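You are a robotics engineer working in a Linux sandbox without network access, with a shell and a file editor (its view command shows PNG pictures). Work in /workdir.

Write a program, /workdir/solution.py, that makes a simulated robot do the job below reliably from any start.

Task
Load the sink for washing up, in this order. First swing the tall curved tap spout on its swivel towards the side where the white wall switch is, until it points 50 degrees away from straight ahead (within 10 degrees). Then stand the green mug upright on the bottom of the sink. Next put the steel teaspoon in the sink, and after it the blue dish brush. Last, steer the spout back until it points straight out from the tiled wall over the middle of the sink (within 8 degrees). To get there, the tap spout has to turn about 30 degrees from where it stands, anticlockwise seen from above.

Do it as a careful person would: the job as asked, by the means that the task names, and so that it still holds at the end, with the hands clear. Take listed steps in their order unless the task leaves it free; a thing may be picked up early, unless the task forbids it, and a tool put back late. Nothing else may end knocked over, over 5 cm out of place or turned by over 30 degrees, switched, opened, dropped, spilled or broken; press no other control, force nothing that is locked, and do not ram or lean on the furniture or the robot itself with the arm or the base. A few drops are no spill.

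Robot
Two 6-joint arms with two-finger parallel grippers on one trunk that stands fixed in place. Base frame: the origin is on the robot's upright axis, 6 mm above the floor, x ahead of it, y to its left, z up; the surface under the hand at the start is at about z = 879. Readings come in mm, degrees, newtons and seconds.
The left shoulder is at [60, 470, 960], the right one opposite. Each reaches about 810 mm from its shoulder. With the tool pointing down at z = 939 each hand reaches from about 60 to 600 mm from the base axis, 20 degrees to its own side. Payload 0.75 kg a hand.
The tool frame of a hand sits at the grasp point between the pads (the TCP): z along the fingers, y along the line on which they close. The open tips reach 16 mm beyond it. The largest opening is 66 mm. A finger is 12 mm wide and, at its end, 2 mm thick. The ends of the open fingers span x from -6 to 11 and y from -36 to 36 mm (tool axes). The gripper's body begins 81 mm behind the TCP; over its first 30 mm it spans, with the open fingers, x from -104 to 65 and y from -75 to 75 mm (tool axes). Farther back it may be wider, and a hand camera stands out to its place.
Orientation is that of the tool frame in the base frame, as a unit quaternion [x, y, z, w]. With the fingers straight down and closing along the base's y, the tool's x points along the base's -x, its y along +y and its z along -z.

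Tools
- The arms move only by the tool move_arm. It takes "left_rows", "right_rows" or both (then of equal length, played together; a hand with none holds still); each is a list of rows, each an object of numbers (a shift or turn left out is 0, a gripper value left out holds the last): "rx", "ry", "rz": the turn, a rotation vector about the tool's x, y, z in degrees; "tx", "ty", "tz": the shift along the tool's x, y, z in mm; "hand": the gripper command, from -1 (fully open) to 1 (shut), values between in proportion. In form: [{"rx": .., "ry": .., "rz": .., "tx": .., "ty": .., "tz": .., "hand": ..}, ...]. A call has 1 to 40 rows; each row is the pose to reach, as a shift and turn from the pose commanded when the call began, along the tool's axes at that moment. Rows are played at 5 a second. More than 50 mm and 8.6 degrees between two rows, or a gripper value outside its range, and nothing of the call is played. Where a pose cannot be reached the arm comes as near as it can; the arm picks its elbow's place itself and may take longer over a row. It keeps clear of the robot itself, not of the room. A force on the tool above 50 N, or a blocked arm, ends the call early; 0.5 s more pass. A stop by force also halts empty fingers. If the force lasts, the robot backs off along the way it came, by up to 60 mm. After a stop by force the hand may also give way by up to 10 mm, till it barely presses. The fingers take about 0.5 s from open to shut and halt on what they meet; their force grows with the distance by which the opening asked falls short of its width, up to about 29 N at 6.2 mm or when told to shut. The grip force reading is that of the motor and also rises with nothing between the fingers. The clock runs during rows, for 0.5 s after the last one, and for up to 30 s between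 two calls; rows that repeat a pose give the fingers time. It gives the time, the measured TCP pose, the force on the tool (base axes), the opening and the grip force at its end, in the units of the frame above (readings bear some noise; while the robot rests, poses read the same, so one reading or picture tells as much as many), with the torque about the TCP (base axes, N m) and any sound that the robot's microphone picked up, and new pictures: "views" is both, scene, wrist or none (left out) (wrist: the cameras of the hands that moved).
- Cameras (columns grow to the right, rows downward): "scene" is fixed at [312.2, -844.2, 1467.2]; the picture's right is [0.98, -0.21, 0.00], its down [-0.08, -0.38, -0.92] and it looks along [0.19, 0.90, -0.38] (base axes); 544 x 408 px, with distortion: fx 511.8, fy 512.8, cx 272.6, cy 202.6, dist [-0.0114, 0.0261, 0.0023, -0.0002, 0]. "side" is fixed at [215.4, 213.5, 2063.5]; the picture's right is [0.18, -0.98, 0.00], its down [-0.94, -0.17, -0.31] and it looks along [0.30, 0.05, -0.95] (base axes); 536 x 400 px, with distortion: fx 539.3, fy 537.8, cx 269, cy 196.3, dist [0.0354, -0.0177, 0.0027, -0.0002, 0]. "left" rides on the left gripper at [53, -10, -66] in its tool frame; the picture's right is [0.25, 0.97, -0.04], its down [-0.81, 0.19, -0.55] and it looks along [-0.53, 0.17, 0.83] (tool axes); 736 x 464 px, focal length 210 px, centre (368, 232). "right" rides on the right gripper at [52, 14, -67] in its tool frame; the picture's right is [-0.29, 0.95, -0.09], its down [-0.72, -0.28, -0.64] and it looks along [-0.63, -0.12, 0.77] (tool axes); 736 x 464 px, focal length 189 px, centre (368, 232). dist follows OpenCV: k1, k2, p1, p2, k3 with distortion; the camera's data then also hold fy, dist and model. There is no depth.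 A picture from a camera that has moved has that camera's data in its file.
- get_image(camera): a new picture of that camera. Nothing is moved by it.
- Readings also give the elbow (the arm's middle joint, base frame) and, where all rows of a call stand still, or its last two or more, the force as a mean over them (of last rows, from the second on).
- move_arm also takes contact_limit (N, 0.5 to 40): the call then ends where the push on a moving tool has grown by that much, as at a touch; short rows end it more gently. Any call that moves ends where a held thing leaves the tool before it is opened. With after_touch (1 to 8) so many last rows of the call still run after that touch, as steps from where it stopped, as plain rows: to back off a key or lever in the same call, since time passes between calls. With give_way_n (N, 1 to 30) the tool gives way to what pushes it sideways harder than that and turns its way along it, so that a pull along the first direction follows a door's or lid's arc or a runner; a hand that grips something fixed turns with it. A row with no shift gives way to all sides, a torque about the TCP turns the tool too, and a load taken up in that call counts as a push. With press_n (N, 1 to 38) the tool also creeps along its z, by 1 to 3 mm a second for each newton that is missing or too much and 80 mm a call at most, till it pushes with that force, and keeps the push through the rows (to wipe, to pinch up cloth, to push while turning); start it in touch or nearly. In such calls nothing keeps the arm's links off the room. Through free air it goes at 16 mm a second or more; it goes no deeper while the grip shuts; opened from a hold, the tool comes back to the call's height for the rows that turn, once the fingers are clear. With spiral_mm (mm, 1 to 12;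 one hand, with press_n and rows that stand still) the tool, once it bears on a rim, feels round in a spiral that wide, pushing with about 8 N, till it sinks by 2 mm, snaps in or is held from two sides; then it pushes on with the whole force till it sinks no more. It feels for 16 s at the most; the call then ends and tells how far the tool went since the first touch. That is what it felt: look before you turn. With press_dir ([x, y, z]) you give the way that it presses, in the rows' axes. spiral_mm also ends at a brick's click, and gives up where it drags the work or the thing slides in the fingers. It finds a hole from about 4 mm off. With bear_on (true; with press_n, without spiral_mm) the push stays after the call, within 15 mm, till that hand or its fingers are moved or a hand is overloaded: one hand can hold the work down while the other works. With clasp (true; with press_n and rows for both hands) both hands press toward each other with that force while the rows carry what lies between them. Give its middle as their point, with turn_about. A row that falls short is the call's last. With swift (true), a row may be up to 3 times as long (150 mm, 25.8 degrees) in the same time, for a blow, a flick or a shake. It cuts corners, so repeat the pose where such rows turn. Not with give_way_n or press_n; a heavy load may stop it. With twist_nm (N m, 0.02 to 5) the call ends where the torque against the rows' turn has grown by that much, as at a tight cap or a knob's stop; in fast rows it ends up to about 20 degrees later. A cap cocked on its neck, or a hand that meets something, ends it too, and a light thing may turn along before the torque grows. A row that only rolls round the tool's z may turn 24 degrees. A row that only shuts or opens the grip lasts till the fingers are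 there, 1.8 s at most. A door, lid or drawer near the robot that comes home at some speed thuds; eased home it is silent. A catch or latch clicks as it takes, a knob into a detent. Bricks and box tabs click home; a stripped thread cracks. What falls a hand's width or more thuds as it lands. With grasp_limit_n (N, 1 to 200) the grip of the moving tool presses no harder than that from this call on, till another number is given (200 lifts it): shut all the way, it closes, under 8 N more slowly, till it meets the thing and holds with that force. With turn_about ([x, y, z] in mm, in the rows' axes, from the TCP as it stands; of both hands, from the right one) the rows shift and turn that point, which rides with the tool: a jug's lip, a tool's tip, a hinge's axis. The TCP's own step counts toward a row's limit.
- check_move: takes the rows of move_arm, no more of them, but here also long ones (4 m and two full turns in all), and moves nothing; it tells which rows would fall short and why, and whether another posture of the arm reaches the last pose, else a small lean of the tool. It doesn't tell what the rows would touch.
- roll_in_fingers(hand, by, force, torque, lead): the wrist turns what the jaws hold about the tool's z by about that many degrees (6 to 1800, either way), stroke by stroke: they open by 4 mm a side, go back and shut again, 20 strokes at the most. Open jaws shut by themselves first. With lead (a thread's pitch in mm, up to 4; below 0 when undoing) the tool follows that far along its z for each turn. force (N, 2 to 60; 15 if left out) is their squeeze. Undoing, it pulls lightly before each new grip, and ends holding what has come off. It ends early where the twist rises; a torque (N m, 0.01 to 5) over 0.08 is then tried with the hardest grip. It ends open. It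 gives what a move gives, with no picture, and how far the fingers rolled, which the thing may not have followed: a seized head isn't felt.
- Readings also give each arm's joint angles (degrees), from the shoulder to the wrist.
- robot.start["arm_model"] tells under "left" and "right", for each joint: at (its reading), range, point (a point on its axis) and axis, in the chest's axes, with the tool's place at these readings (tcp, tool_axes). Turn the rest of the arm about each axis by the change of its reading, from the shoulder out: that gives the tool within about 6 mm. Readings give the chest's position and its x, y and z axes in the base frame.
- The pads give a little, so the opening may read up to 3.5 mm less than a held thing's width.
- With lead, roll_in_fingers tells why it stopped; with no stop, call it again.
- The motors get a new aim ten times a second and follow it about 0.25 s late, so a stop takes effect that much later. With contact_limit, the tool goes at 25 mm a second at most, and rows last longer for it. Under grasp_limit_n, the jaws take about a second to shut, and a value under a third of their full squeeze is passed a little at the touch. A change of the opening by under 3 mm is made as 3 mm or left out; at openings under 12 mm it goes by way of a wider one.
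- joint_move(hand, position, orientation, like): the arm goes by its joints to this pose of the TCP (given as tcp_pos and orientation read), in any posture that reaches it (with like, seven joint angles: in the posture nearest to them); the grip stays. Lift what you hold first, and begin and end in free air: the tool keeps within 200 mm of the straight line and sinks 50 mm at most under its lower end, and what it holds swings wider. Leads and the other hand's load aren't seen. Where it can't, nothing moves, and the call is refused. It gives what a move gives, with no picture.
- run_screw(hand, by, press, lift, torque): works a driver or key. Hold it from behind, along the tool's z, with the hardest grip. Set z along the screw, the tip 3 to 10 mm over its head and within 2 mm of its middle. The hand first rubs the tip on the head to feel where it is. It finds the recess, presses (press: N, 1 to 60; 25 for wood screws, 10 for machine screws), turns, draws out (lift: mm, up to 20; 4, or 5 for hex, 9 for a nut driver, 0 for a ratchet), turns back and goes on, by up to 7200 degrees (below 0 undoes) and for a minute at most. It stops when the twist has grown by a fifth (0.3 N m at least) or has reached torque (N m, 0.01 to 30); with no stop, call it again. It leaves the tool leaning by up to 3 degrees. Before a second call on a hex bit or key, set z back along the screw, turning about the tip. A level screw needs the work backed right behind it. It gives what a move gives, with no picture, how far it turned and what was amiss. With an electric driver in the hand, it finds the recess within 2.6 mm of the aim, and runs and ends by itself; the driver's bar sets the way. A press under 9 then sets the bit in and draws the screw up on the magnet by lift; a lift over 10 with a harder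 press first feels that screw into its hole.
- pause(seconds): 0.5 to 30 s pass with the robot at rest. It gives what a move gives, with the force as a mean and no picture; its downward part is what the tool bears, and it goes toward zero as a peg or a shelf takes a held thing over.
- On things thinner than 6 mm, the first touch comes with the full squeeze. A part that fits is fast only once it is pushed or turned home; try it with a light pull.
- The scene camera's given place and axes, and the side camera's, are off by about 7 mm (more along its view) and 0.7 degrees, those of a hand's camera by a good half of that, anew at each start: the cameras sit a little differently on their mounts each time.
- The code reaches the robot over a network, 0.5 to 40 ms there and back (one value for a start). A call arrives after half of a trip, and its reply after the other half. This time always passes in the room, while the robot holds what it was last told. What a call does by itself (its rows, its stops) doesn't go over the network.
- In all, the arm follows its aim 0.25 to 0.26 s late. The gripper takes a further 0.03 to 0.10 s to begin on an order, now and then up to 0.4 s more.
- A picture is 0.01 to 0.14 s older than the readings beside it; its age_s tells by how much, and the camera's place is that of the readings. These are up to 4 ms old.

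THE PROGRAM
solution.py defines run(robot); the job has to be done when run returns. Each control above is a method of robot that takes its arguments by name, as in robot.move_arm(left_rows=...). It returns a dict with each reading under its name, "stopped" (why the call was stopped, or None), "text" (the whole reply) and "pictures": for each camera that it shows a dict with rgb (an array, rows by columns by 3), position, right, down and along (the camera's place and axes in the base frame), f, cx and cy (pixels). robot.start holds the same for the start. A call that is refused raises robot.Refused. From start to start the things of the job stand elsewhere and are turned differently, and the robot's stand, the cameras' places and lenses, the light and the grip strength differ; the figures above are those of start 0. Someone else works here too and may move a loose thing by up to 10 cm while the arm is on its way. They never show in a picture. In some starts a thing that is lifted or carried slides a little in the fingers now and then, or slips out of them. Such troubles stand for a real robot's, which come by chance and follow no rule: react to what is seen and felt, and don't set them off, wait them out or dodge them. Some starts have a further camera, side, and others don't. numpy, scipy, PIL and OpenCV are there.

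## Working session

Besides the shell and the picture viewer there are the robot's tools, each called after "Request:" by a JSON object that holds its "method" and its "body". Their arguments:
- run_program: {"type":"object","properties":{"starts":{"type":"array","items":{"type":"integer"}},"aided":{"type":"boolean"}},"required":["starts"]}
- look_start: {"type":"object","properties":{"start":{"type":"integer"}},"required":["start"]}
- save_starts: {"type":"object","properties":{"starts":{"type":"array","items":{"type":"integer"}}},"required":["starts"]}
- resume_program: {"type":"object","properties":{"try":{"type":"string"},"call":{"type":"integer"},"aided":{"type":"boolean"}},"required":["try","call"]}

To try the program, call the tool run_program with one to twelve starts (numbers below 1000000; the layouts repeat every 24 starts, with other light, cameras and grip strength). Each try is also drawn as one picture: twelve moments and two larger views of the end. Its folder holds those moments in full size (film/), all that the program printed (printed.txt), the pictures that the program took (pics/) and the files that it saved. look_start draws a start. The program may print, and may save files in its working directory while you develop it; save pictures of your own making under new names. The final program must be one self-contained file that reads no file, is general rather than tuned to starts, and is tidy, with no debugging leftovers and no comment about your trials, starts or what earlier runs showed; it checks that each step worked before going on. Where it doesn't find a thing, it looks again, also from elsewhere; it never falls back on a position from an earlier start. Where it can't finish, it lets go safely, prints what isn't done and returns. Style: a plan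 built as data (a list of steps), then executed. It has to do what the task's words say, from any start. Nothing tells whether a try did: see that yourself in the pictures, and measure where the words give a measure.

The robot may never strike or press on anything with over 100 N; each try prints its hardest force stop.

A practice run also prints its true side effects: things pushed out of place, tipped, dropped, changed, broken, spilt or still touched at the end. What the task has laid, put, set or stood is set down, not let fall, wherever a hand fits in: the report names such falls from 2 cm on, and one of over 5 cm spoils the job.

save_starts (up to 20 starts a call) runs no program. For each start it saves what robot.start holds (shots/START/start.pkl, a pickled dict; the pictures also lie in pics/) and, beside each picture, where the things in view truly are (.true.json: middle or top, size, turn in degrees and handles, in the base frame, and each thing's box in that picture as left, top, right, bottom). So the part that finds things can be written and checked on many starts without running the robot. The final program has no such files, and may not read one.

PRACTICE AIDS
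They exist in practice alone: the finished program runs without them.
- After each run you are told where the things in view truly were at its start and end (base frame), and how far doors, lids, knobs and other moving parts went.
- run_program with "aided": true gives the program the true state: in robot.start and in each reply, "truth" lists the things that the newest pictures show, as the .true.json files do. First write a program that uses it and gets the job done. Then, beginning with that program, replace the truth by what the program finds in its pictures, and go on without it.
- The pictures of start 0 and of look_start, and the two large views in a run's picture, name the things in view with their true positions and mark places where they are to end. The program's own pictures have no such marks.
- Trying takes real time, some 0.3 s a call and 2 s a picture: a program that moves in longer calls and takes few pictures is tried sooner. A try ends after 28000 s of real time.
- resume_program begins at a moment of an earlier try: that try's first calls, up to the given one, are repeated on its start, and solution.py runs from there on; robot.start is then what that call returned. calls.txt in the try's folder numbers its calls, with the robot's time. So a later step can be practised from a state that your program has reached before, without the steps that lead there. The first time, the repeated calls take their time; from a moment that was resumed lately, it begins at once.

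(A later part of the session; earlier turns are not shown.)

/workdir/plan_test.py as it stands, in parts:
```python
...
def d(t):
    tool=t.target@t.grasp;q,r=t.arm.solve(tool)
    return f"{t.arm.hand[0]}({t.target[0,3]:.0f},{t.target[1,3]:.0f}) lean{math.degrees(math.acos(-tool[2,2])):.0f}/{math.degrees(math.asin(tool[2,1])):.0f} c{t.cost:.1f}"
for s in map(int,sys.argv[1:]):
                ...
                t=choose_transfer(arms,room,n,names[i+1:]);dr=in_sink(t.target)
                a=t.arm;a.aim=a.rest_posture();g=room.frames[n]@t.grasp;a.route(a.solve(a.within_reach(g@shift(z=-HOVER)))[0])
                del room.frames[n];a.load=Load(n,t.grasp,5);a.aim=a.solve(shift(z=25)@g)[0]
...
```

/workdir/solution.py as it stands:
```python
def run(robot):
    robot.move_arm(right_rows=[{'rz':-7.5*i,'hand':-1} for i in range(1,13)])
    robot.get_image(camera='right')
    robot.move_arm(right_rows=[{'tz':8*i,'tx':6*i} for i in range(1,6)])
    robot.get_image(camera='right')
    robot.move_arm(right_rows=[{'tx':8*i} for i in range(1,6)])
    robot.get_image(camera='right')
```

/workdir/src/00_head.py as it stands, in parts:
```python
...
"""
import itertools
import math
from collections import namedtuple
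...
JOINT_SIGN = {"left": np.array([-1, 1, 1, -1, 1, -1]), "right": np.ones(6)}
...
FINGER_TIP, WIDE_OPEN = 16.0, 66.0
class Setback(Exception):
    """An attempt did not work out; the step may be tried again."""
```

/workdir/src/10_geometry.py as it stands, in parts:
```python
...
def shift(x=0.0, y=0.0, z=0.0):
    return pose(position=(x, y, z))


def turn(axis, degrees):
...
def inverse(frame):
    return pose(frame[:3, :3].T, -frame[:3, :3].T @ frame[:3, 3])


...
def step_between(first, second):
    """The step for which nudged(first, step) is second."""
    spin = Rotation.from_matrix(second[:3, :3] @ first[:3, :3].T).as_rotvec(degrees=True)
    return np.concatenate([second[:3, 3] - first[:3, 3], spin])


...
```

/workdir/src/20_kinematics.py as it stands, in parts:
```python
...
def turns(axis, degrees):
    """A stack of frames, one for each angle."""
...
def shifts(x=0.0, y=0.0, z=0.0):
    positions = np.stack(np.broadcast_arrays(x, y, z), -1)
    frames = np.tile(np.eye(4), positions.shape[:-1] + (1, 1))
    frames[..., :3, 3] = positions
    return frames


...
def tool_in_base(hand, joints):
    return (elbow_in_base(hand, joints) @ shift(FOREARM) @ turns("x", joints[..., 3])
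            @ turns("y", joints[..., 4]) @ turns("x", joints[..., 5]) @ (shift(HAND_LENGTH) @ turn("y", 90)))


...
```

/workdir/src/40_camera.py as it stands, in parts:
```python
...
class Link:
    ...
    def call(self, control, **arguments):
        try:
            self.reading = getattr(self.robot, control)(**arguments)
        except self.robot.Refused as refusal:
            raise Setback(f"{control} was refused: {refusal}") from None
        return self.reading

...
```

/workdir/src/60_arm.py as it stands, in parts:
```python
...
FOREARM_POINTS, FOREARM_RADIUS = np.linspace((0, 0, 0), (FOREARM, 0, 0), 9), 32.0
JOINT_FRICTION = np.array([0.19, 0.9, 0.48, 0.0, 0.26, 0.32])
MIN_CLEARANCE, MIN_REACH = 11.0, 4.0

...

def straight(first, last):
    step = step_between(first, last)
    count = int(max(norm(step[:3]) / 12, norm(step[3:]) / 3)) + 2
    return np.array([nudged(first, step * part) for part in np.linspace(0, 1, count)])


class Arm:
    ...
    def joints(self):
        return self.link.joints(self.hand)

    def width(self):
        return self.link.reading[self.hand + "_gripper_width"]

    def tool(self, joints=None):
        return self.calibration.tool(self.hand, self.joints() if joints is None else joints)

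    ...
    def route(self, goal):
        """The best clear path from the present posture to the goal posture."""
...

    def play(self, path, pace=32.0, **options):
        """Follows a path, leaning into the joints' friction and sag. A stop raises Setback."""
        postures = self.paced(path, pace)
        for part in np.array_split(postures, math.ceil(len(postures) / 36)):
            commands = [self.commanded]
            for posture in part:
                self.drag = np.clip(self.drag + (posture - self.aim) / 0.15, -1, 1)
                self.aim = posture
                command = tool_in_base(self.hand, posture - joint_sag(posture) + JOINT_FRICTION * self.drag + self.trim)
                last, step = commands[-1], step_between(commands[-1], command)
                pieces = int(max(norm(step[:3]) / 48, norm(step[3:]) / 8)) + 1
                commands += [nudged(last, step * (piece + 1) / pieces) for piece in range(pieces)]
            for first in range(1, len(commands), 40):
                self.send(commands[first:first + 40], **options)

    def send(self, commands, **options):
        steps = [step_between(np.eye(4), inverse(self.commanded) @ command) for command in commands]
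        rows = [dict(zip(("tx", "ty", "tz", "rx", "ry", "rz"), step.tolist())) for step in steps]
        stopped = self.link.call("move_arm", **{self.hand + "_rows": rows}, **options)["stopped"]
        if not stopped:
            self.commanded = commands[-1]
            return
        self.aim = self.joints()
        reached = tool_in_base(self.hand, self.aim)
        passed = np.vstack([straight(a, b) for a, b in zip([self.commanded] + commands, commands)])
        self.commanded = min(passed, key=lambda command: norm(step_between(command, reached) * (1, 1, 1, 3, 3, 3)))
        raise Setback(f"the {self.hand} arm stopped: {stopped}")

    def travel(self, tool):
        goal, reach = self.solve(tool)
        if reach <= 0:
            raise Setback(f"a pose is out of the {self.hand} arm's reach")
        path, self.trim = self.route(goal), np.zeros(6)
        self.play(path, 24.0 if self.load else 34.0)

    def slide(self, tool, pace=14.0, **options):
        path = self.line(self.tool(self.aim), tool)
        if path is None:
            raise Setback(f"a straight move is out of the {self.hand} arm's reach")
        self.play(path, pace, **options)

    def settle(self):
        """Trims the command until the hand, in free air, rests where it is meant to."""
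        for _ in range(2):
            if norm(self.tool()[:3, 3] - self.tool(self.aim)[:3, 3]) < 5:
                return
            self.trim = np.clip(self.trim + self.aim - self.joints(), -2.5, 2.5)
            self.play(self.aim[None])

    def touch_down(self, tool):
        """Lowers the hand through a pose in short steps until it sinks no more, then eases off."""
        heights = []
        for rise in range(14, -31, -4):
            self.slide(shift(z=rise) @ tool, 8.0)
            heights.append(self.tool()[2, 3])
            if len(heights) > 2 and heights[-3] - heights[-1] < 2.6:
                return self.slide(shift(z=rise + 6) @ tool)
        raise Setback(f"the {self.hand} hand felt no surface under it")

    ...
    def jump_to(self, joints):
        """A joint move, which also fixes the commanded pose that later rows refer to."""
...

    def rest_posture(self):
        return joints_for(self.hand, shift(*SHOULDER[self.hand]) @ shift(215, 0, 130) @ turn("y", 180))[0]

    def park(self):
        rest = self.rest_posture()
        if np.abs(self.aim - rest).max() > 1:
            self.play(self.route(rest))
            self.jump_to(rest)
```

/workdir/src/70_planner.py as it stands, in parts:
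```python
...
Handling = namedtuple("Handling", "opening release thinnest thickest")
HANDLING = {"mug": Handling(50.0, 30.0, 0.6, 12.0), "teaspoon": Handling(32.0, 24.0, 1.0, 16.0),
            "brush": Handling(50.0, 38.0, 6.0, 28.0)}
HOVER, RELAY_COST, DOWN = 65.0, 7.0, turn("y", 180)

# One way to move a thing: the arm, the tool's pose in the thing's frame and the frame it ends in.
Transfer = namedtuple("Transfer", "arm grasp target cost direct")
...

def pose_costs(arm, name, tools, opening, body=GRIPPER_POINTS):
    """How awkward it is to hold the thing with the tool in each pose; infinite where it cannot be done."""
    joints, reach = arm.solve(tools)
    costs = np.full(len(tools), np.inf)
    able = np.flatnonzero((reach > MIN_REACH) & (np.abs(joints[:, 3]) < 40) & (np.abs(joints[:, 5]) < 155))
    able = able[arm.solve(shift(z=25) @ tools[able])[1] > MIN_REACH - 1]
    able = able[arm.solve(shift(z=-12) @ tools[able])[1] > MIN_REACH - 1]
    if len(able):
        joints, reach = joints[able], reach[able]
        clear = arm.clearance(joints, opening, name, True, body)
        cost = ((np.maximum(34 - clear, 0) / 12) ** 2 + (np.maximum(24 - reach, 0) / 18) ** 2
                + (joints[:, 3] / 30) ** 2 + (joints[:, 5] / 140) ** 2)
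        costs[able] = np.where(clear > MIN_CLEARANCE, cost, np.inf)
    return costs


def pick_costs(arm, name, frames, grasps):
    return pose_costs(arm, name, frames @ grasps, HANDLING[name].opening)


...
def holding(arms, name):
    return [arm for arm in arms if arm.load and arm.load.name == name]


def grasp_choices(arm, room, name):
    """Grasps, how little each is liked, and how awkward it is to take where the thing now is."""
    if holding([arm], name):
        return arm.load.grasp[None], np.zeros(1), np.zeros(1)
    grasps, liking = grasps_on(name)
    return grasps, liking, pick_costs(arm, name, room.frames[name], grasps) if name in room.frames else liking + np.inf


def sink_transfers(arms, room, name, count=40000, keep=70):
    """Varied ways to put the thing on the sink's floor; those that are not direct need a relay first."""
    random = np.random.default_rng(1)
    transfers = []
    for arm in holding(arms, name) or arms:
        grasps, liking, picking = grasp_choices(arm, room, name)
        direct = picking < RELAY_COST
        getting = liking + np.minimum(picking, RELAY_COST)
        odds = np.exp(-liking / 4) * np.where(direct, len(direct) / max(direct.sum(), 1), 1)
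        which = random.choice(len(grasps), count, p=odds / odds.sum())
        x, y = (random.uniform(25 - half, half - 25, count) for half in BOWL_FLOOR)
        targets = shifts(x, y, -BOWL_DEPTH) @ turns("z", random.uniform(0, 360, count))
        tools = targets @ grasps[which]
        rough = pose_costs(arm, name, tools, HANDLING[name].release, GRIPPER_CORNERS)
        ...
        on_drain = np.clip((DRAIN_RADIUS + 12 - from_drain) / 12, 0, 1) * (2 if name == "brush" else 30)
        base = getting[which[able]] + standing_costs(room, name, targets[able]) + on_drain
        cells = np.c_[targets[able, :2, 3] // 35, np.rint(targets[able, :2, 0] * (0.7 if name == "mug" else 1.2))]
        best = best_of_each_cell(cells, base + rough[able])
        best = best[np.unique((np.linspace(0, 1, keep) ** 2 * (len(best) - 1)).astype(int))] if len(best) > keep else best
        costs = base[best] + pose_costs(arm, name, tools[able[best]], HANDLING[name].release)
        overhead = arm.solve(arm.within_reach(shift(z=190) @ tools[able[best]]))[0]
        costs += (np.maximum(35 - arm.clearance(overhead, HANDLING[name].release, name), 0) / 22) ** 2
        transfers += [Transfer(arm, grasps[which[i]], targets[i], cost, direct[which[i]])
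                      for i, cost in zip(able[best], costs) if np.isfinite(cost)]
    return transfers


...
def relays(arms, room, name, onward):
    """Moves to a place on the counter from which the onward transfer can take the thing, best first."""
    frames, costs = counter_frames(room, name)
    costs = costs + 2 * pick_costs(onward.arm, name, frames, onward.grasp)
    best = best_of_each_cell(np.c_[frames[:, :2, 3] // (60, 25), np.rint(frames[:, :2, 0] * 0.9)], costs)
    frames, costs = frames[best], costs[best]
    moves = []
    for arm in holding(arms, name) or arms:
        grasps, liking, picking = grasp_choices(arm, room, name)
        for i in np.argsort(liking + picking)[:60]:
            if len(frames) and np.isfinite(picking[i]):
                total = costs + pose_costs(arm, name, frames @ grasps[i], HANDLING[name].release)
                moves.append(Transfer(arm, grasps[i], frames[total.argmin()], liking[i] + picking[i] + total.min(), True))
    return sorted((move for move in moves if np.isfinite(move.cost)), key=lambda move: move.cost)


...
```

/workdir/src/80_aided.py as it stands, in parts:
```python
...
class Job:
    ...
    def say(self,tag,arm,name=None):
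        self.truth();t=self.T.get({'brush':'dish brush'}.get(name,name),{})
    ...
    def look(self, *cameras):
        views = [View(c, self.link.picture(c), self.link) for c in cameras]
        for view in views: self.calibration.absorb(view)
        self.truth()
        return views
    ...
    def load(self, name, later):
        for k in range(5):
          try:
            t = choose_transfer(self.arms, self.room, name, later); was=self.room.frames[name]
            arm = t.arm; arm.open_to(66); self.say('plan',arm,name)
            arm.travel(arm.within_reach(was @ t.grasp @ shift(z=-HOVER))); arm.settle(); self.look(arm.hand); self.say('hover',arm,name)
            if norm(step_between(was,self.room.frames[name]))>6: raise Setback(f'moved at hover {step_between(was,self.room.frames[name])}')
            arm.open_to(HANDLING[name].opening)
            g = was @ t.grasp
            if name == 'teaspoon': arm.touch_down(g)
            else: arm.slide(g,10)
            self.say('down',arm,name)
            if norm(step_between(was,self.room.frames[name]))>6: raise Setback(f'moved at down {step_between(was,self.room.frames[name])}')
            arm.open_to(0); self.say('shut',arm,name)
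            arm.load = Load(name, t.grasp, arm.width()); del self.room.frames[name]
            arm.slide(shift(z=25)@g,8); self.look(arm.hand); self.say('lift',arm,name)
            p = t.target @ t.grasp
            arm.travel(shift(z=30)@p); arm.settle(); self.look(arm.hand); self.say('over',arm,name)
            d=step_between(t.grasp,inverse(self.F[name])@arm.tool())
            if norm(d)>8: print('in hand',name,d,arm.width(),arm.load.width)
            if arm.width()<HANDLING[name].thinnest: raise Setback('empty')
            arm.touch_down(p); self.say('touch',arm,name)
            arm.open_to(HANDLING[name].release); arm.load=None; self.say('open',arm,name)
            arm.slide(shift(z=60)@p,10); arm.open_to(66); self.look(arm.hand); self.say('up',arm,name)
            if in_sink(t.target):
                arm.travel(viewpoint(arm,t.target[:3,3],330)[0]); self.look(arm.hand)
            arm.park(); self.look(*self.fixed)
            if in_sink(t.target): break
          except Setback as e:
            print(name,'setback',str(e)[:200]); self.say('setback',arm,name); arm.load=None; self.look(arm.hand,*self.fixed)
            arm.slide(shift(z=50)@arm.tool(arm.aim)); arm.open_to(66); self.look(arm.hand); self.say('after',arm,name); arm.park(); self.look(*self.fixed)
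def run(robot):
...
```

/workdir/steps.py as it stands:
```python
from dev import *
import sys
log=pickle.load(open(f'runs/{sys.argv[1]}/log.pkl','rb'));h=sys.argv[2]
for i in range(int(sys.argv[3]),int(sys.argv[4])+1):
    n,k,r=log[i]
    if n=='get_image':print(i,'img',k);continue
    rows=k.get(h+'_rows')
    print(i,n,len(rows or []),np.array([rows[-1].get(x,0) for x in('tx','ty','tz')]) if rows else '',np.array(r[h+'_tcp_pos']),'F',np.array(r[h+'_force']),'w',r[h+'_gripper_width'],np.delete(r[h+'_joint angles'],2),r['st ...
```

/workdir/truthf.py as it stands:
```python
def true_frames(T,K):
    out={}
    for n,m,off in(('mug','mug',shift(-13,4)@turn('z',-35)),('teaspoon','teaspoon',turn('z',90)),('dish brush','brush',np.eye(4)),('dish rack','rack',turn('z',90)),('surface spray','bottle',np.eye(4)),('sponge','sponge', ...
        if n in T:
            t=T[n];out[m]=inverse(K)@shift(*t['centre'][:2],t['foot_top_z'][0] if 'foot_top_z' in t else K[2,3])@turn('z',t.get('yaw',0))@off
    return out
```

```bash
cd /workdir && python - <<'E'
s=open('src/60_arm.py').read()
a=s.index('    def touch_down');b=s.index('    def rest_posture')
s=s[:a]+'''    def touch_down(self, widths=()):
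        """Creeps down until the hand bears lightly on something, then takes the fingers through the widths."""
        options = {"press_n": 2.5, "press_dir": (-self.commanded[2, :3]).tolist()}
        first = height = self.tool()[2, 3]
        try:
            for count in (8, 4, 4, 4, 4):
                self.move([{}] * count, **options)
                sunk, height = height - self.tool()[2, 3], self.tool()[2, 3]
                if sunk < 1.5:
                    break
            else:
                raise Setback(f"the {self.hand} hand felt no surface under it")
            if widths:
                self.move([row for width in widths for row in (finger_row(width), {}, {})], **options)
        finally:
            self.commanded = shift(z=self.tool()[2, 3] - first - PRESS_DEPTH) @ self.commanded
            self.aim = self.joints()

    def open_to(self, width):
        self.move([finger_row(width), {}])

    def anchor(self):
        """States the commanded pose outright, since pressing and stops leave it only roughly known."""
        with contextlib.suppress(Setback):
            self.link.call("joint_move", hand=self.hand, position=self.commanded[:3, 3].tolist(),
                           orientation=Rotation.from_matrix(self.commanded[:3, :3]).as_quat().tolist(),
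                           like=np.insert(self.aim * JOINT_SIGN[self.hand], 2, 0.0).tolist())

    def rise(self, height):
        self.slide(shift(z=height) @ self.tool(self.aim), 9.0)
        self.anchor()

'''+s[b:]
s=s.replace('''            self.jump_to(rest)
''','''            self.anchor()
''').replace('''            self.play(self.route(rest))
''','''            self.go_to(rest)
''')
s=s.replace('''        path, self.trim = self.route(goal), np.zeros(6)
        self.play(path, 24.0 if self.load else 34.0)
''','''        self.go_to(goal)
''').replace('''    def travel(self''','''    def go_to(self, posture):
        path, self.trim = self.route(posture), np.zeros(6)
        self.play(path, 24.0 if self.load else 34.0)

    def travel(self''')
a=s.index('    def send');b=s.index('    def go_to')
s=s[:a]+'''    def move(self, rows, **options):
        stopped = self.link.call("move_arm", **{self.hand + "_rows": rows}, **options)["stopped"]
        if stopped:
            raise Setback(f"the {self.hand} arm stopped: {stopped}")

    def send(self, commands):
        steps = [step_between(np.eye(4), inverse(self.commanded) @ command) for command in commands]
        try:
            self.move([dict(zip(("tx", "ty", "tz", "rx", "ry", "rz"), step.tolist())) for step in steps])
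        except Setback:
            self.aim = self.joints()
            reached = tool_in_base(self.hand, self.aim)
            passed = np.vstack([straight(a, b) for a, b in zip([self.commanded] + commands, commands)])
            self.commanded = min(passed, key=lambda command: norm(step_between(command, reached) * (1, 1, 1, 3, 3, 3)))
            raise
        self.commanded = commands[-1]

'''+s[b:]
s=s.replace("pace=32.0, **options)","pace=32.0)").replace("first + 40], **options)","first + 40])").replace("pace=14.0, **options)","pace=14.0)").replace("self.play(path, pace, **options)","self.play(path, pace)")
s=s.replace("MIN_CLEARANCE, MIN_REACH = 11.0, 4.0","MIN_CLEARANCE, MIN_REACH, PRESS_DEPTH = 11.0, 4.0, 7.0")
s=s.replace("JOINT_FRICTION = np.array([0.19, 0.9, 0.48, 0.0, 0.26, 0.32])","JOINT_FRICTION = np.array([0.2, 1.0, 0.45, 0.1, 0.26, 0.22])")
s=s.replace('''def straight(''','''def finger_row(width):
    return {"hand": float(1 - 2 * width / WIDE_OPEN)}


def straight(''')
open('src/60_arm.py','w').write(s)
s=open('src/00_head.py').read().replace('import itertools\n','import contextlib\nimport itertools\n')
open('src/00_head.py','w').write(s)

s=open('src/70_planner.py').read()
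a=s.index('# One way to move');b=s.index('def pose_costs')
s=s[:a]+'''# One way to move a thing: the arm, the tool's pose in the thing's frame before and after the fingers
# have squared the thing up, the frame it ends in, and whether it can be taken so where it now is.
Transfer = namedtuple("Transfer", "arm take grasp target cost direct")


def grasps_on(name, count=700):
    """Tool poses in the thing's frame before and after closing, and how little each one is liked."""
    random = np.random.default_rng(0)
    along, roll, skew = random.triangular(-1, 0, 1, (3, count))
    lean = random.triangular(-20, 3, 36, count) if name == "mug" else random.triangular(-35, 10, 50, count)
    slant = np.abs(np.sin(np.radians(lean)))
    leaning = turns("z", 180.0 * random.integers(2, size=count)) @ DOWN @ turns("y", -lean)
    if name == "mug":
        on_rim = turns("z", random.uniform(48, 312, count)) @ shifts(MUG_RADIUS - MUG_WALL / 2, 0, MUG_HEIGHT - 14 + 12 * slant)
        grasps = on_rim @ turn("z", 90) @ leaning @ shift(-2)
        return grasps, grasps, (lean / 9) ** 2
    leaning = leaning @ shift(-1, 0, -FINGER_TIP)
    if name == "brush":
        grasps = shifts(35 * along - 5, 0, 5 + 6 * slant) @ turns("x", 30 * roll) @ leaning
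        return grasps, grasps, (lean / 30) ** 2 + along ** 2 + 6 * roll ** 2
    tips, leaning = shifts(10 * along - 4, 0, 6 * slant), turns("x", 9 * roll) @ leaning
    return (tips @ turns("z", 45 * skew * np.abs(skew) ** 0.5) @ leaning, tips @ leaning,
            (lean / 25) ** 2 + along ** 2 + 4 * roll ** 2 + 8 * np.abs(skew) ** 3)


'''+s[b:]
s=s.replace("np.abs(joints[:, 3]) < 40","np.abs(joints[:, 3]) < 50")
s=s.replace('"teaspoon": Handling(32.0,','"teaspoon": Handling(40.0,')
s=s.replace('''    """Grasps, how little each is liked, and how awkward it is to take where the thing now is."""
    if holding([arm], name):
        return arm.load.grasp[None], np.zeros(1), np.zeros(1)
    grasps, liking = grasps_on(name)
    return grasps, liking, pick_costs(arm, name, room.frames[name], grasps) if name in room.frames else liking + np.inf
''','''    """What grasps_on gives, and how awkward each grasp is to take where the thing now is."""
    if holding([arm], name):
        return arm.load.grasp[None], arm.load.grasp[None], np.zeros(1), np.zeros(1)
    takes, grasps, liking = grasps_on(name)
    picking = pick_costs(arm, name, room.frames[name], takes) if name in room.frames else liking + np.inf
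    return takes, grasps, liking, picking
''')
s=s.replace("        grasps, liking, picking = grasp_choices","        takes, grasps, liking, picking = grasp_choices")
s=s.replace("Transfer(arm, grasps[which[i]], targets[i]","Transfer(arm, takes[which[i]], grasps[which[i]], targets[i]")
s=s.replace('''                moves.append(Transfer(arm, grasps[i], frames[total.argmin()], liking[i] + picking[i] + total.min(), True))''','''                cost = liking[i] + picking[i] + total.min()
                moves.append(Transfer(arm, takes[i], grasps[i], frames[total.argmin()], cost, True))''')
open('src/70_planner.py','w').write(s)

s=open('src/80_aided.py').read()
s=s.replace("was @ t.grasp","was @ t.take").replace("if name == 'teaspoon': arm.touch_down(g)","if name == 'teaspoon': arm.slide(shift(z=16)@g,10); arm.settle(); self.look(arm.hand)")
s=s.replace("            arm.open_to(0); self.say('shut',arm,name)","            arm.touch_down((26,16,0)) if name=='teaspoon' else arm.open_to(0)\n            self.say('shut',arm,name)")
s=s.replace("arm.slide(shift(z=25)@g,8);","arm.rise(28);").replace("arm.travel(shift(z=30)@p)","arm.travel(shift(z=26)@p)").replace("arm.touch_down(p)","arm.touch_down()").replace("arm.slide(shift(z=60)@p,10)","arm.rise(60)").replace("arm.slide(shift(z=50)@arm.tool(arm.aim))","arm.rise(50)")
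s=s.replace("            p = t.target @ t.grasp\n","            if arm.width()<HANDLING[name].thinnest: raise Setback('empty')\n            p = t.target @ t.grasp\n")
open('src/80_aided.py','w').write(s)
s=open('plan_test.py').read().replace("room.frames[n]@t.grasp","room.frames[n]@t.take").replace(" c{t.cost:.1f}","/{step_between(t.take,t.grasp)[5]:.0f} c{t.cost:.1f}")
open('plan_test.py','w').write(s)
E
(python plan_test.py $(seq 0 11) > o1.txt & python plan_test.py $(seq 12 23) > o2.txt; wait); cat o1.txt o2.txt
```

```text
0: l(-100,146) lean1/0/0 c0.5 | l(27,91) lean3/1/-2 c0.4 | r(-268,-232) lean3/0/0 c0.1 > l(-13,-65) lean2/2/0 c0.1 |  9
1: l(-268,152) lean1/0/0 c0.9 > r(-92,83) lean5/0/0 c0.4 | l(-275,144) lean2/-0/0 c0.4 > r(-69,-50) lean4/2/-1 c1.2 | r(38,-84) lean10/3/0 c0.3 |  9
2: l(50,144) lean0/0/0 c0.1 | l(-68,10) lean0/0/-4 c0.4 | r(-14,-113) lean10/2/0 c0.9 |  7
3: l(-60,-106) lean1/0/0 c0.0 | l(-62,109) lean8/-1/-3 c0.7 | r(-268,-328) lean10/-0/0 c0.5 > l(-18,58) lean4/1/0 c0.2 |  8
4: l(-267,192) lean0/0/0 c1.3 > r(-93,52) lean3/0/0 c0.5 | l(-272,108) lean23/1/-5 c3.3 > r(-74,-105) lean2/-0/0 c0.7 | r(48,-97) lean17/-11/0 c2.7 |  8
5: l(-268,92) lean1/0/0 c0.9 > r(-98,59) lean5/0/0 c1.7 | l(-265,-54) lean31/4/-11 c5.6 > r(-23,-122) lean8/-1/-3 c0.6 | r(-0,-63) lean7/1/0 c1.1 |  8
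6: l(-38,141) lean3/0/0 c1.4 | l(-262,110) lean5/1/-2 c0.7 > r(-74,-58) lean7/-1/4 c0.3 | r(34,-81) lean7/-1/0 c1.6 |  7
7: l(-268,62) lean0/0/0 c1.3 > r(58,-135) lean2/0/0 c0.8 | l(-263,136) lean16/0/3 c1.7 > r(-58,-107) lean6/1/-3 c0.9 | r(-46,42) lean22/2/0 c1.6 |  9
8: l(-268,126) lean1/0/0 c0.7 > r(-65,115) lean4/0/0 c0.4 | l(-263,164) lean2/-0/0 c1.3 > r(-69,-34) lean3/3/2 c0.6 | r(5,-121) lean3/0/0 c0.7 |  10
9: l(-260,294) lean1/0/0 c0.5 > r(-42,-144) lean1/0/0 c0.2 | l(-263,216) lean7/1/1 c1.3 > r(-75,129) lean9/1/4 c1.5 | r(-55,13) lean5/4/0 c0.4 |  10
10: l(-267,116) lean0/0/0 c0.6 > r(-88,58) lean1/0/0 c0.5 | l(-275,144) lean2/-0/0 c0.4 > r(-17,-123) lean15/2/3 c1.4 | r(0,-64) lean16/6/0 c1.1 |  8
11: l(-100,92) lean9/0/0 c4.1 | l(-266,-0) lean23/2/-4 c3.4 > r(-50,-22) lean6/1/-2 c0.7 | r(37,-98) lean17/-3/0 c1.0 |  6
12: l(-268,140) lean0/0/0 c0.8 > r(-54,89) lean10/0/0 c1.9 | l(-263,240) lean5/1/-2 c1.1 > r(3,-105) lean10/-1/9 c0.8 | r(-47,-57) lean7/-3/0 c2.6 |  9
13: l(-268,79) lean0/0/0 c1.0 > r(-49,73) lean2/0/0 c0.1 | l(-263,164) lean19/-1/1 c2.5 > r(-78,-81) lean3/2/-8 c1.0 | r(47,-90) lean10/4/0 c1.0 |  12
14: l(55,132) lean1/0/0 c0.1 | l(36,-92) lean27/-3/19 c4.1 | l(-87,19) lean30/-27/0 c6.7 |  8
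15: l(-41,148) lean0/0/0 c2.7 | l(-270,147) lean5/1/1 c0.5 > r(-74,-58) lean7/-1/4 c0.3 | r(26,-108) lean4/1/0 c0.7 |  8
16: l(-60,-106) lean1/0/0 c0.0 | l(-55,77) lean3/0/-4 c0.2 | l(102,24) lean31/-28/0 c7.3 |  7
17: l(-268,115) lean0/0/0 c0.6 > r(-71,72) lean3/0/0 c0.9 | l(-262,110) lean14/0/4 c2.3 > r(-23,-122) lean8/-1/-3 c0.6 | r(0,-64) lean16/6/0 c1.1 |  9
18: l(87,139) lean1/0/0 c0.2 | l(-65,82) lean4/2/-2 c1.4 | r(-262,-316) lean19/-1/0 c2.0 > l(-13,-65) lean2/2/0 c0.1 |  9
19: l(-69,85) lean11/0/0 c2.8 | l(-262,29) lean10/1/-0 c0.5 > r(-23,-122) lean8/-1/-3 c0.6 | r(12,-68) lean14/-0/0 c1.6 |  6
20: l(-48,152) lean9/0/0 c4.8 | l(-262,29) lean9/0/7 c3.1 > r(-52,9) lean3/3/2 c0.5 | r(20,-83) lean6/-5/0 c0.4 |  7
21: l(-46,147) lean2/0/0 c0.2 | l(-271,74) lean2/-0/0 c0.3 > r(-81,31) lean9/0/7 c1.3 | r(9,-86) lean2/1/0 c0.6 |  8
22: r(5,-142) lean17/0/0 c4.1 | l(-263,164) lean18/-0/-1 c1.1 > r(-73,-25) lean18/-2/7 c1.0 | r(-1,103) lean7/2/0 c0.2 |  10
23: l(-268,176) lean1/0/0 c0.8 > r(66,-117) lean4/0/0 c0.6 | l(-270,75) lean23/1/-5 c2.5 > r(-58,-107) lean6/1/-3 c1.3 | r(-39,43) lean9/3/0 c0.6 |  10
```

```bash
cd /workdir && cat src/{00,10,20,30,40,60,70,80,99}_*.py > solution.py
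```

```text
(no output)
```

Request:
{"method": "run_program", "body": {"starts": [29,38,46,44,35,40,28,33], "aided": true}}

```text
start 29: the program ran to its end; ended at 348 s after 225 calls; force stops 0; side effects: none; picture: runs/010_start29/film.png
truly, at the start (base frame, mm): tap spout middle [748.0, -157.0, 1148.0], turned to 20.0 degrees (shut 0.0, open 60.0); mug middle [491.0, 201.0, 922.0], turned -126.0 degrees; sink bowl inside top [589.0, -118.0, 706.0], turned -94.0 degrees; teaspoon middle [697.0, 291.0, 879.0], turned -170.0 degrees; dish brush middle [441.0, -537.0, 895.0], turned 92.0 degrees; sponge middle [504.0, 390.0, 892.0]; surface spray trigger middle [703.0, 639.0, 1101.0], turned to -0.0 degrees (shut 0.0, open 20.0)
truly, at the end (base frame, mm): tap spout middle [745.0, -132.0, 1148.0], turned to 1.4 degrees (shut 0.0, open 60.0); mug middle [532.0, -50.0, 752.0], turned 70.0 degrees; sink bowl inside top [589.0, -118.0, 706.0], turned -94.0 degrees; teaspoon middle [307.0, -171.0, 879.0], turned -174.0 degrees; dish brush middle [563.0, -204.0, 725.0], turned -34.0 degrees; sponge middle [504.0, 390.0, 892.0]
truly, parts that move: tap spout turns from 0 (shut) to 60 (open) degrees: 20 at the start, 1.4 to 49.6 on the way, 1.4 at the end; surface spray trigger turns from 0 (shut) to 20 (open) degrees: -0 at the start, -0 to -0 on the way, -0 at the end; tap lever turns from 0 (shut) to 40 (open) degrees: 0 at the start, 0 to 0 on the way, 0 at the end
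in hand mug [ 8.4 -8.3 -1.5 -0.1  0.2 -8.5] 4.8 5.4
teaspoon setback moved at down [ -5.8 -29.5   0.    0.    0.   -1. ]
teaspoon setback the right hand felt no surface under it
teaspoon setback the right hand felt no surface under it
teaspoon setback the right hand felt no surface under it

start 38: the program crashed; ended at 96 s after 54 calls; force stops 0; side effects: none; picture: runs/010_start38/film.png
truly, at the start (base frame, mm): tap spout middle [700.0, 392.0, 1165.0], turned to 20.0 degrees (shut 0.0, open 60.0); mug middle [422.0, 711.0, 939.0], turned 22.0 degrees; sink bowl inside top [537.0, 406.0, 722.0], turned -85.0 degrees; teaspoon middle [549.0, 897.0, 896.0], turned -164.0 degrees; dish brush middle [590.0, 23.0, 912.0], turned -112.0 degrees; dishwasher program dial middle [291.0, -318.0, 774.0], turned to 0.0 degrees (shut 0.0, open 240.0)
truly, at the end (base frame, mm): tap spout middle [725.0, 362.0, 1165.0], turned to 49.4 degrees (shut 0.0, open 60.0); mug middle [637.0, 510.0, 769.0], turned -49.0 degrees; sink bowl inside top [537.0, 406.0, 722.0], turned -85.0 degrees; teaspoon middle [549.0, 897.0, 896.0], turned -164.0 degrees; dish brush middle [590.0, 23.0, 912.0], turned -112.0 degrees; dishwasher program dial middle [291.0, -318.0, 774.0], turned to 0.0 degrees (shut 0.0, open 240.0)
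truly, parts that move: tap spout turns from 0 (shut) to 60 (open) degrees: 20 at the start, 20 to 49.4 on the way, 49.4 at the end; dishwasher program dial turns from 0 (shut) to 240 (open) degrees: 0 at the start, 0 to 0 on the way, 0 at the end; tap lever turns from 0 (shut) to 40 (open) degrees: 0 at the start, 0 to 0 on the way, 0 at the end
teaspoon setback no way was found to bring the teaspoon into the sink
Traceback (most recent call last):
  File "solution.py", line 997, in load
    t = choose_transfer(self.arms, self.room, name, later); was=self.room.frames[name]
  File "solution.py", line 901, in choose_transfer
    raise Setback(f"no way was found to bring the {name} into the sink")
<run_path>.Setback: no way was found to bring the teaspoon into the sink

During handling of the above exception, another exception occurred:

Traceback (most recent call last):
  File "solution.py", line 1046, in run
    try: _run(rec)
         ~~~~^^^^^
  File "solution.py", line 1029, in run
    job.load('mug',['teaspoon','brush']); job.load('teaspoon',['brush']); job.load('brush',[]); job.swing(0)
                                          ~~~~~~~~^^^^^^^^^^^^^^^^^^^^^^
  File "solution.py", line 1025, in load
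    print(name,'setback',str(e)[:200]); self.say('setback',arm,name); arm.load=None; self.look(arm.hand,*self.fixed)
                                                           ^^^
UnboundLocalError: cannot access local variable 'arm' where it is not associated with a value

start 46: the program ran to its end; ended at 262 s after 152 calls; force stops 0; side effects: none; picture: runs/010_start46/film.png
truly, at the start (base frame, mm): tap spout middle [714.0, -259.0, 1162.0], turned to 20.0 degrees (shut 0.0, open 60.0); mug middle [339.0, 103.0, 936.0], turned 110.0 degrees; sink bowl inside top [552.0, -233.0, 720.0], turned -90.0 degrees; teaspoon middle [560.0, 102.0, 893.0], turned -90.0 degrees; dish brush middle [351.0, -655.0, 910.0], turned 166.0 degrees; sponge middle [371.0, 275.0, 906.0]; surface spray middle [665.0, 578.0, 1025.0], turned -148.0 degrees; surface spray trigger middle [696.0, 598.0, 1115.0], turned to -0.0 degrees (shut 0.0, open 20.0); top sink counter drawer middle [485.0, 450.0, 762.0], slid to 0.0 (shut 0.0, open 475.0)
truly, at the end (base frame, mm): tap spout middle [709.0, -232.0, 1162.0], turned to -0.1 degrees (shut 0.0, open 60.0); mug middle [559.0, -100.0, 766.0], turned 72.0 degrees; sink bowl inside top [552.0, -233.0, 720.0], turned -90.0 degrees; teaspoon middle [535.0, -277.0, 723.0], turned 61.0 degrees; dish brush middle [542.0, -349.0, 740.0], turned 162.0 degrees; sponge middle [371.0, 275.0, 906.0]; top sink counter drawer middle [485.0, 450.0, 762.0], slid to 0.0 (shut 0.0, open 475.0); surface spray middle [665.0, 578.0, 1025.0], turned -148.0 degrees
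truly, parts that move: tap spout turns from 0 (shut) to 60 (open) degrees: 20 at the start, -0.1 to 49.1 on the way, -0.1 at the end; surface spray trigger turns from 0 (shut) to 20 (open) degrees: -0 at the start, -0 to -0 on the way, -0 at the end; top sink counter drawer slides from 0 (shut) to 475 (open) mm: 0 at the start, 0 to 0 on the way, 0 at the end; tap lever turns from 0 (shut) to 40 (open) degrees: 0 at the start, 0 to 0 on the way, 0 at the end; second sink counter drawer slides from 0 (shut) to 475 (open) mm: 0 at the start, 0 to 0 on the way, 0 at the end; right sink counter sink cupboard door turns from 0 (shut) to 94 (open) degrees: 0 at the start, 0 to 0 on the way, 0 at the end

start 44: the program ran to its end; ended at 282 s after 173 calls; force stops 0; side effects: none; picture: runs/010_start44/film.png
truly, at the start (base frame, mm): tap spout middle [720.0, -154.0, 1156.0], turned to 20.0 degrees (shut 0.0, open 60.0); mug middle [375.0, 223.0, 930.0], turned 147.0 degrees; sink bowl inside top [561.0, -115.0, 714.0], turned -95.0 degrees; teaspoon middle [586.0, 380.0, 887.0], turned 127.0 degrees; dish brush middle [335.0, -470.0, 904.0], turned -115.0 degrees; sponge middle [496.0, 426.0, 900.0]
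truly, at the end (base frame, mm): tap spout middle [717.0, -129.0, 1156.0], turned to 0.8 degrees (shut 0.0, open 60.0); mug middle [536.0, 44.0, 760.0], turned 48.0 degrees; sink bowl inside top [561.0, -115.0, 714.0], turned -95.0 degrees; teaspoon middle [515.0, -79.0, 717.0], turned 117.0 degrees; dish brush middle [575.0, -197.0, 733.0], turned -160.0 degrees; sponge middle [496.0, 426.0, 900.0]
truly, parts that move: tap spout turns from 0 (shut) to 60 (open) degrees: 20 at the start, 0.8 to 49.4 on the way, 0.8 at the end; surface spray trigger turns from 0 (shut) to 20 (open) degrees: -0 at the start, -0 to -0 on the way, -0 at the end; tap lever turns from 0 (shut) to 40 (open) degrees: 0 at the start, 0 to 0 on the way, 0 at the end
   >> 96 heard: thud
   >> 96 stopped in row 7 (right hand): the held thing left the tool; the commanded pose is now the measured one
teaspoon setback the right arm stopped: stopped in row 7 (right hand): the held thing left the tool; the commanded pose is now the measured one

start 35: the program ran to its end; ended at 241 s after 148 calls; force stops 0; side effects: none; picture: runs/010_start35/film.png
truly, at the start (base frame, mm): tap spout middle [745.0, -120.0, 1164.0], turned to 20.0 degrees (shut 0.0, open 60.0); mug middle [334.0, 227.0, 938.0], turned -8.0 degrees; sink bowl inside top [583.0, -95.0, 722.0], turned -89.0 degrees; teaspoon middle [677.0, 326.0, 895.0], turned 31.0 degrees; dish brush middle [395.0, -528.0, 911.0], turned 16.0 degrees; sponge middle [463.0, 442.0, 908.0]
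truly, at the end (base frame, mm): tap spout middle [740.0, -93.0, 1164.0], turned to 0.2 degrees (shut 0.0, open 60.0); mug middle [498.0, -2.0, 768.0], turned 42.0 degrees; sink bowl inside top [583.0, -95.0, 722.0], turned -89.0 degrees; teaspoon middle [526.0, -190.0, 725.0], turned -50.0 degrees; dish brush middle [623.0, -188.0, 741.0], turned 37.0 degrees; sponge middle [463.0, 442.0, 908.0]; top sink counter drawer middle [507.0, 587.0, 764.0], slid to 0.0 (shut 0.0, open 475.0)
truly, parts that move: tap spout turns from 0 (shut) to 60 (open) degrees: 20 at the start, 0.2 to 49.1 on the way, 0.2 at the end; top sink counter drawer slides from 0 (shut) to 475 (open) mm: 0 at the start, 0 to 0 on the way, 0 at the end; surface spray trigger turns from 0 (shut) to 20 (open) degrees: -0 at the start, -0 to -0 on the way, -0 at the end; tap lever turns from 0 (shut) to 40 (open) degrees: 0 at the start, 0 to 0 on the way, 0 at the end; left sink counter sink cupboard door turns from 0 (shut) to 94 (open) degrees: 0 at the start, 0 to 0 on the way, 0 at the end; second sink counter drawer slides from 0 (shut) to 475 (open) mm: 0 at the start, 0 to 0 on the way, 0 at the end; right sink counter sink cupboard door turns from 0 (shut) to 94 (open) degrees: 0 at the start, 0 to 0 on the way, 0 at the end

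start 40: the program ran to its end; ended at 241 s after 145 calls; force stops 0; side effects: none; picture: runs/010_start40/film.png
truly, at the start (base frame, mm): tap spout middle [726.0, 336.0, 1155.0], turned to 20.0 degrees (shut 0.0, open 60.0); mug middle [408.0, 713.0, 929.0], turned -48.0 degrees; sink bowl inside top [563.0, 353.0, 712.0], turned -86.0 degrees; teaspoon middle [560.0, 709.0, 886.0], turned -109.0 degrees; dish brush middle [551.0, -19.0, 902.0], turned 62.0 degrees; dishwasher program dial middle [305.0, -367.0, 764.0], turned to 0.0 degrees (shut 0.0, open 240.0)
truly, at the end (base frame, mm): tap spout middle [720.0, 362.0, 1155.0], turned to 0.1 degrees (shut 0.0, open 60.0); mug middle [647.0, 245.0, 759.0], turned 3.0 degrees; sink bowl inside top [563.0, 353.0, 712.0], turned -86.0 degrees; teaspoon middle [507.0, 343.0, 716.0], turned -164.0 degrees; dish brush middle [564.0, 476.0, 732.0], turned -179.0 degrees; dishwasher program dial middle [305.0, -367.0, 764.0], turned to 0.0 degrees (shut 0.0, open 240.0)
truly, parts that move: tap spout turns from 0 (shut) to 60 (open) degrees: 20 at the start, 0.1 to 49.6 on the way, 0.1 at the end; dishwasher program dial turns from 0 (shut) to 240 (open) degrees: 0 at the start, 0 to 0 on the way, 0 at the end; tap lever turns from 0 (shut) to 40 (open) degrees: 0 at the start, 0 to 0 on the way, 0 at the end

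start 28: the program ran to its end; ended at 285 s after 171 calls; force stops 0; side effects: none; picture: runs/010_start28/film.png
truly, at the start (base frame, mm): tap spout middle [802.0, -239.0, 1156.0], turned to 20.0 degrees (shut 0.0, open 60.0); mug middle [442.0, 137.0, 929.0], turned -24.0 degrees; sink bowl inside top [643.0, -199.0, 713.0], turned -95.0 degrees; teaspoon middle [657.0, 196.0, 887.0], turned -139.0 degrees; dish brush middle [335.0, -659.0, 903.0], turned -88.0 degrees; sponge middle [432.0, 291.0, 900.0]
truly, at the end (base frame, mm): tap spout middle [799.0, -213.0, 1156.0], turned to 0.8 degrees (shut 0.0, open 60.0); mug middle [645.0, -346.0, 759.0], turned 6.0 degrees; sink bowl inside top [643.0, -199.0, 713.0], turned -95.0 degrees; teaspoon middle [555.0, -229.0, 717.0], turned 135.0 degrees; dish brush middle [601.0, -115.0, 733.0], turned 41.0 degrees; sponge middle [432.0, 291.0, 900.0]
truly, parts that move: tap spout turns from 0 (shut) to 60 (open) degrees: 20 at the start, 0.8 to 49.8 on the way, 0.8 at the end; surface spray trigger turns from 0 (shut) to 20 (open) degrees: -0 at the start, -0 to -0 on the way, -0 at the end; tap lever turns from 0 (shut) to 40 (open) degrees: 0 at the start, 0 to 0 on the way, 0 at the end; right sink counter sink cupboard door turns from 0 (shut) to 94 (open) degrees: 0 at the start, 0 to 0 on the way, 0 at the end; left sink counter sink cupboard door turns from 0 (shut) to 94 (open) degrees: 0 at the start, 0 to 0 on the way, 0 at the end
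in hand mug [ 5.4  3.1 -2.3 -0.4  0.2 -8.4] 4.3 4.3

start 33: the program ran to its end; ended at 279 s after 172 calls; force stops 0; side effects: none; picture: runs/010_start33/film.png
truly, at the start (base frame, mm): tap spout middle [772.0, -236.0, 1157.0], turned to 20.0 degrees (shut 0.0, open 60.0); mug middle [344.0, 124.0, 931.0], turned -2.0 degrees; sink bowl inside top [608.0, -226.0, 715.0], turned -84.0 degrees; teaspoon middle [519.0, 188.0, 889.0], turned 89.0 degrees; dish brush middle [473.0, -579.0, 905.0], turned 166.0 degrees; sponge middle [345.0, 282.0, 901.0]; surface spray trigger middle [697.0, 514.0, 1110.0], turned to -0.0 degrees (shut 0.0, open 20.0); surface spray middle [694.0, 477.0, 1020.0], turned -94.0 degrees; top sink counter drawer middle [473.0, 447.0, 757.0], slid to 0.0 (shut 0.0, open 475.0)
truly, at the end (base frame, mm): tap spout middle [765.0, -211.0, 1157.0], turned to 0.8 degrees (shut 0.0, open 60.0); mug middle [527.0, -114.0, 761.0], turned 100.0 degrees; sink bowl inside top [608.0, -226.0, 715.0], turned -84.0 degrees; teaspoon middle [543.0, -292.0, 719.0], turned 150.0 degrees; dish brush middle [655.0, -318.0, 735.0], turned -132.0 degrees; sponge middle [345.0, 282.0, 901.0]; top sink counter drawer middle [473.0, 447.0, 757.0], slid to 0.0 (shut 0.0, open 475.0); surface spray trigger middle [697.0, 514.0, 1110.0], turned to -0.0 degrees (shut 0.0, open 20.0); surface spray middle [694.0, 477.0, 1020.0], turned -94.0 degrees
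truly, parts that move: tap spout turns from 0 (shut) to 60 (open) degrees: 20 at the start, 0.8 to 49.8 on the way, 0.8 at the end; surface spray trigger turns from 0 (shut) to 20 (open) degrees: -0 at the start, -0 to -0 on the way, -0 at the end; top sink counter drawer slides from 0 (shut) to 475 (open) mm: 0 at the start, 0 to 0 on the way, 0 at the end; tap lever turns from 0 (shut) to 40 (open) degrees: 0 at the start, 0 to 0 on the way, 0 at the end; second sink counter drawer slides from 0 (shut) to 475 (open) mm: 0 at the start, 0 to 0 on the way, 0 at the end; right sink counter sink cupboard door turns from 0 (shut) to 94 (open) degrees: 0 at the start, 0 to 0 on the way, 0 at the end
in hand mug [ -9.3   4.4   0.4   0.6   0.  -13.3] 4.9 5.2
```

```bash
cd /workdir; sed -n 5,42p runs/010_start29/dbg.txt | cut -c1-150 | tail -24; echo; grep -B5 -A2 setback runs/010_start44/dbg.txt | cut -c1-150; python steps.py 010_start44 right 90 97
```

```text
62 t108 lift right tcp [-242.2   62.4  106.4] err [-1.6 -0.   0.1] w 4.5  [317.0, -12.0, 949.0] 118.0 1 [901.0, 996.0]
64 t113 over right tcp [-59.8  14.8 -66.3] err [ 0.7 -2.3 -0.8] w 4.5  [527.0, -54.0, 775.0] 69.0 1 [728.0, 823.0]
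67 t118 touch right tcp [-55.4  17.6 -90.3] err [0. 0. 0.] w 4.5  [532.0, -50.0, 752.0] 70.0 1 [705.0, 798.0]
68 t119 open right tcp [-55.3  17.7 -91.8] err [ 0.1  0.1 -1.5] w 29.4  [532.0, -50.0, 752.0] 70.0 0 [706.0, 798.0]
72 t123 up right tcp [-54.   16.2 -31.6] err [ 1.5 -1.6 -1.1] w 65.6  [532.0, -50.0, 752.0] 70.0 0 [706.0, 798.0]
79 t137 plan left tcp [-353.   564.9  210.8] err [-0.7  1.1  0.3] w 65.9  [697.0, 291.0, 879.0] -170.0 0 [876.0, 883.0]
81 t141 hover left tcp [ 53.6 453.   74.2] err [ 0.6 -0.5  2. ] w 65.9  [697.0, 291.0, 879.0] -170.0 0 [876.0, 883.0]
84 t144 down left tcp [ 70.1 424.5  36.1] err [-1.3 -0.3  3.3] w 39.7  [697.0, 291.0, 879.0] -170.0 0 [876.0, 883.0]
87 t150 shut left tcp [ 72.8 424.9  15.3] err [0. 0. 0.] w 8.0  [694.0, 290.0, 879.0] -162.0 0 [876.0, 883.0]
90 t153 lift left tcp [ 72.2 424.5  39.5] err [-0.5 -0.2 -3.5] w 8.0  [694.0, 289.0, 904.0] -161.0 1 [900.0, 908.0]
92 t159 over left tcp [-271.5  -28.5   41.2] err [ 1.3 -1.1 -1.7] w 8.0  [315.0, -140.0, 907.0] -174.0 0 [903.0, 910.0]
96 t166 touch left tcp [-271.4  -30.    13.2] err [0. 0. 0.] w 8.0  [315.0, -142.0, 879.0] -173.0 1 [875.0, 883.0]
97 t167 open left tcp [-269.8  -30.    14. ] err [1.6 0.  0.8] w 23.7  [315.0, -142.0, 879.0] -173.0 0 [876.0, 883.0]
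101 t172 up left tcp [-272.4  -31.7   70.6] err [-0.5 -1.6 -2.8] w 65.6  [315.0, -142.0, 879.0] -173.0 0 [876.0, 883.0]
106 t182 plan right tcp [-290.3 -372.7  212.9] err [-1.7 -1.2  0.8] w 65.6  [315.0, -142.0, 879.0] -173.0 0 [876.0, 883.0]
108 t187 hover right tcp [-272.3  -31.8   79.2] err [ 1.2  2.5 -2.1] w 65.6  [315.0, -142.0, 879.0] -173.0 0 [876.0, 883.0]
111 t190 down right tcp [-272.4  -38.8   32.6] err [ 0.1  1.1 -0. ] w 39.7  [307.0, -171.0, 879.0] -174.0 0 [876.0, 883.0]
111 t190 setback right tcp [-272.4  -38.8   32.6] err [ 0.1  1.1 -0. ] w 39.7  [307.0, -171.0, 879.0] -174.0 0 [876.0, 883.0]
118 t194 after right tcp [-271.1  -40.7   83.2] err [ 1.2 -1.   0.6] w 65.6  [307.0, -171.0, 879.0] -174.0 0 [876.0, 883.0]
123 t202 plan right tcp [-289.7 -372.6  213.1] err [-2.  -0.8  0.5] w 65.6  [307.0, -171.0, 879.0] -174.0 0 [876.0, 883.0]
125 t207 hover right tcp [-279.5  -64.6   80.7] err [ 0.2 -0.9 -0.6] w 65.6  [307.0, -171.0, 879.0] -174.0 0 [876.0, 883.0]
128 t210 down right tcp [-277.8  -68.3   33.4] err [0.4 1.  0.9] w 39.7  [307.0, -171.0, 879.0] -174.0 0 [876.0, 883.0]
133 t218 setback right tcp [-277.   -68.9   12.5] err [0. 0. 0.] w 39.7  [307.0, -171.0, 879.0] -174.0 0 [876.0, 883.0]
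140 t222 after right tcp [-273.8  -67.8   67.7] err [3.3 1.  5.2] w 65.6  [307.0, -171.0, 879.0] -174.0 0 [876.0, 883.0]

81 t138 plan right tcp [-257.4 -371.9  204.9] err [-0.6 -0.7  0.8] w 66.1  [298.0, -64.0, 887.0] 170.0 0 [884.0, 891.0]
83 t143 hover right tcp [-265.    24.4   81.7] err [ 0.2  0.1 -0.2] w 66.1  [298.0, -64.0, 887.0] 170.0 0 [884.0, 891.0]
86 t146 down right tcp [-265.8   35.2   34.5] err [-0.2  0.4  1.5] w 40.0  [298.0, -64.0, 887.0] 170.0 0 [884.0, 891.0]
92 t156 shut right tcp [-271.8   35.2   16.8] err [0. 0. 0.] w 7.3  [292.0, -64.0, 887.0] 174.0 0 [884.0, 891.0]
95 t159 lift right tcp [-272.    37.3   47.3] err [-0.2  2.1  2.4] w 7.3  [291.0, -61.0, 918.0] 174.0 0 [914.0, 922.0]
96 t162 setback right tcp [-157.2   34.6   68.2] err [0. 0. 0.] w 0.0  [477.0, -42.0, 717.0] -146.0 179 [712.0, 722.0]
103 t166 after right tcp [-155.7   32.2  125.6] err [ 1.4 -2.3  7.2] w 65.8  [477.0, -42.0, 717.0] -146.0 179 [712.0, 722.0]
108 t174 plan right tcp [-256.7 -372.   204.5] err [-0.3  0.   0. ] w 65.8  [477.0, -42.0, 717.0] -146.0 179 [712.0, 722.0]
90 move_arm 4 [0 0 0] [298.4 -56.4 903.2] F [1.8 2.5 6.8] w 40.0 [ 59.8  22.9  89.1   0.8  60.2 -22.4] 
91 move_arm 4 [0 0 0] [298.5 -56.5 902.5] F [ 1.5  2.9 10.5] w 40.0 [ 59.8  22.9  89.2   0.8  60.  -22.5] 
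92 move_arm 9 [0 0 0] [292.5 -55.7 902.6] F [-7.3 -7.2  7.9] w 7.3 [ 60.2  22.8  89.3   1.3  60.4 -22.4] 
93 move_arm 6 [-10.5   2.5 -56.9] [292.  -55.2 932.9] F [ 0.7 -1.8 -9.5] w 7.3 [ 60.3  21.   86.1   1.2  65.7 -22.2] 
94 joint_move 0  [292.5 -54.3 933.2] F [ 8.9 13.4 -0.5] w 7.3 [ 60.3  21.   86.    1.2  65.3 -22.2] 
95 img {'camera': 'right'}
96 move_arm 26 [ 161.8 -328.3  179.3] [407.  -66.  954.6] F [-2.6 -3.  -1.5] w 0.0 [ 49.1  31.4  64.9   0.8  75.9 -21.6] stopped in row 7 (right hand): the held thing left the tool; the commanded pose is now the measured one
97 img {'camera': 'right'}
```

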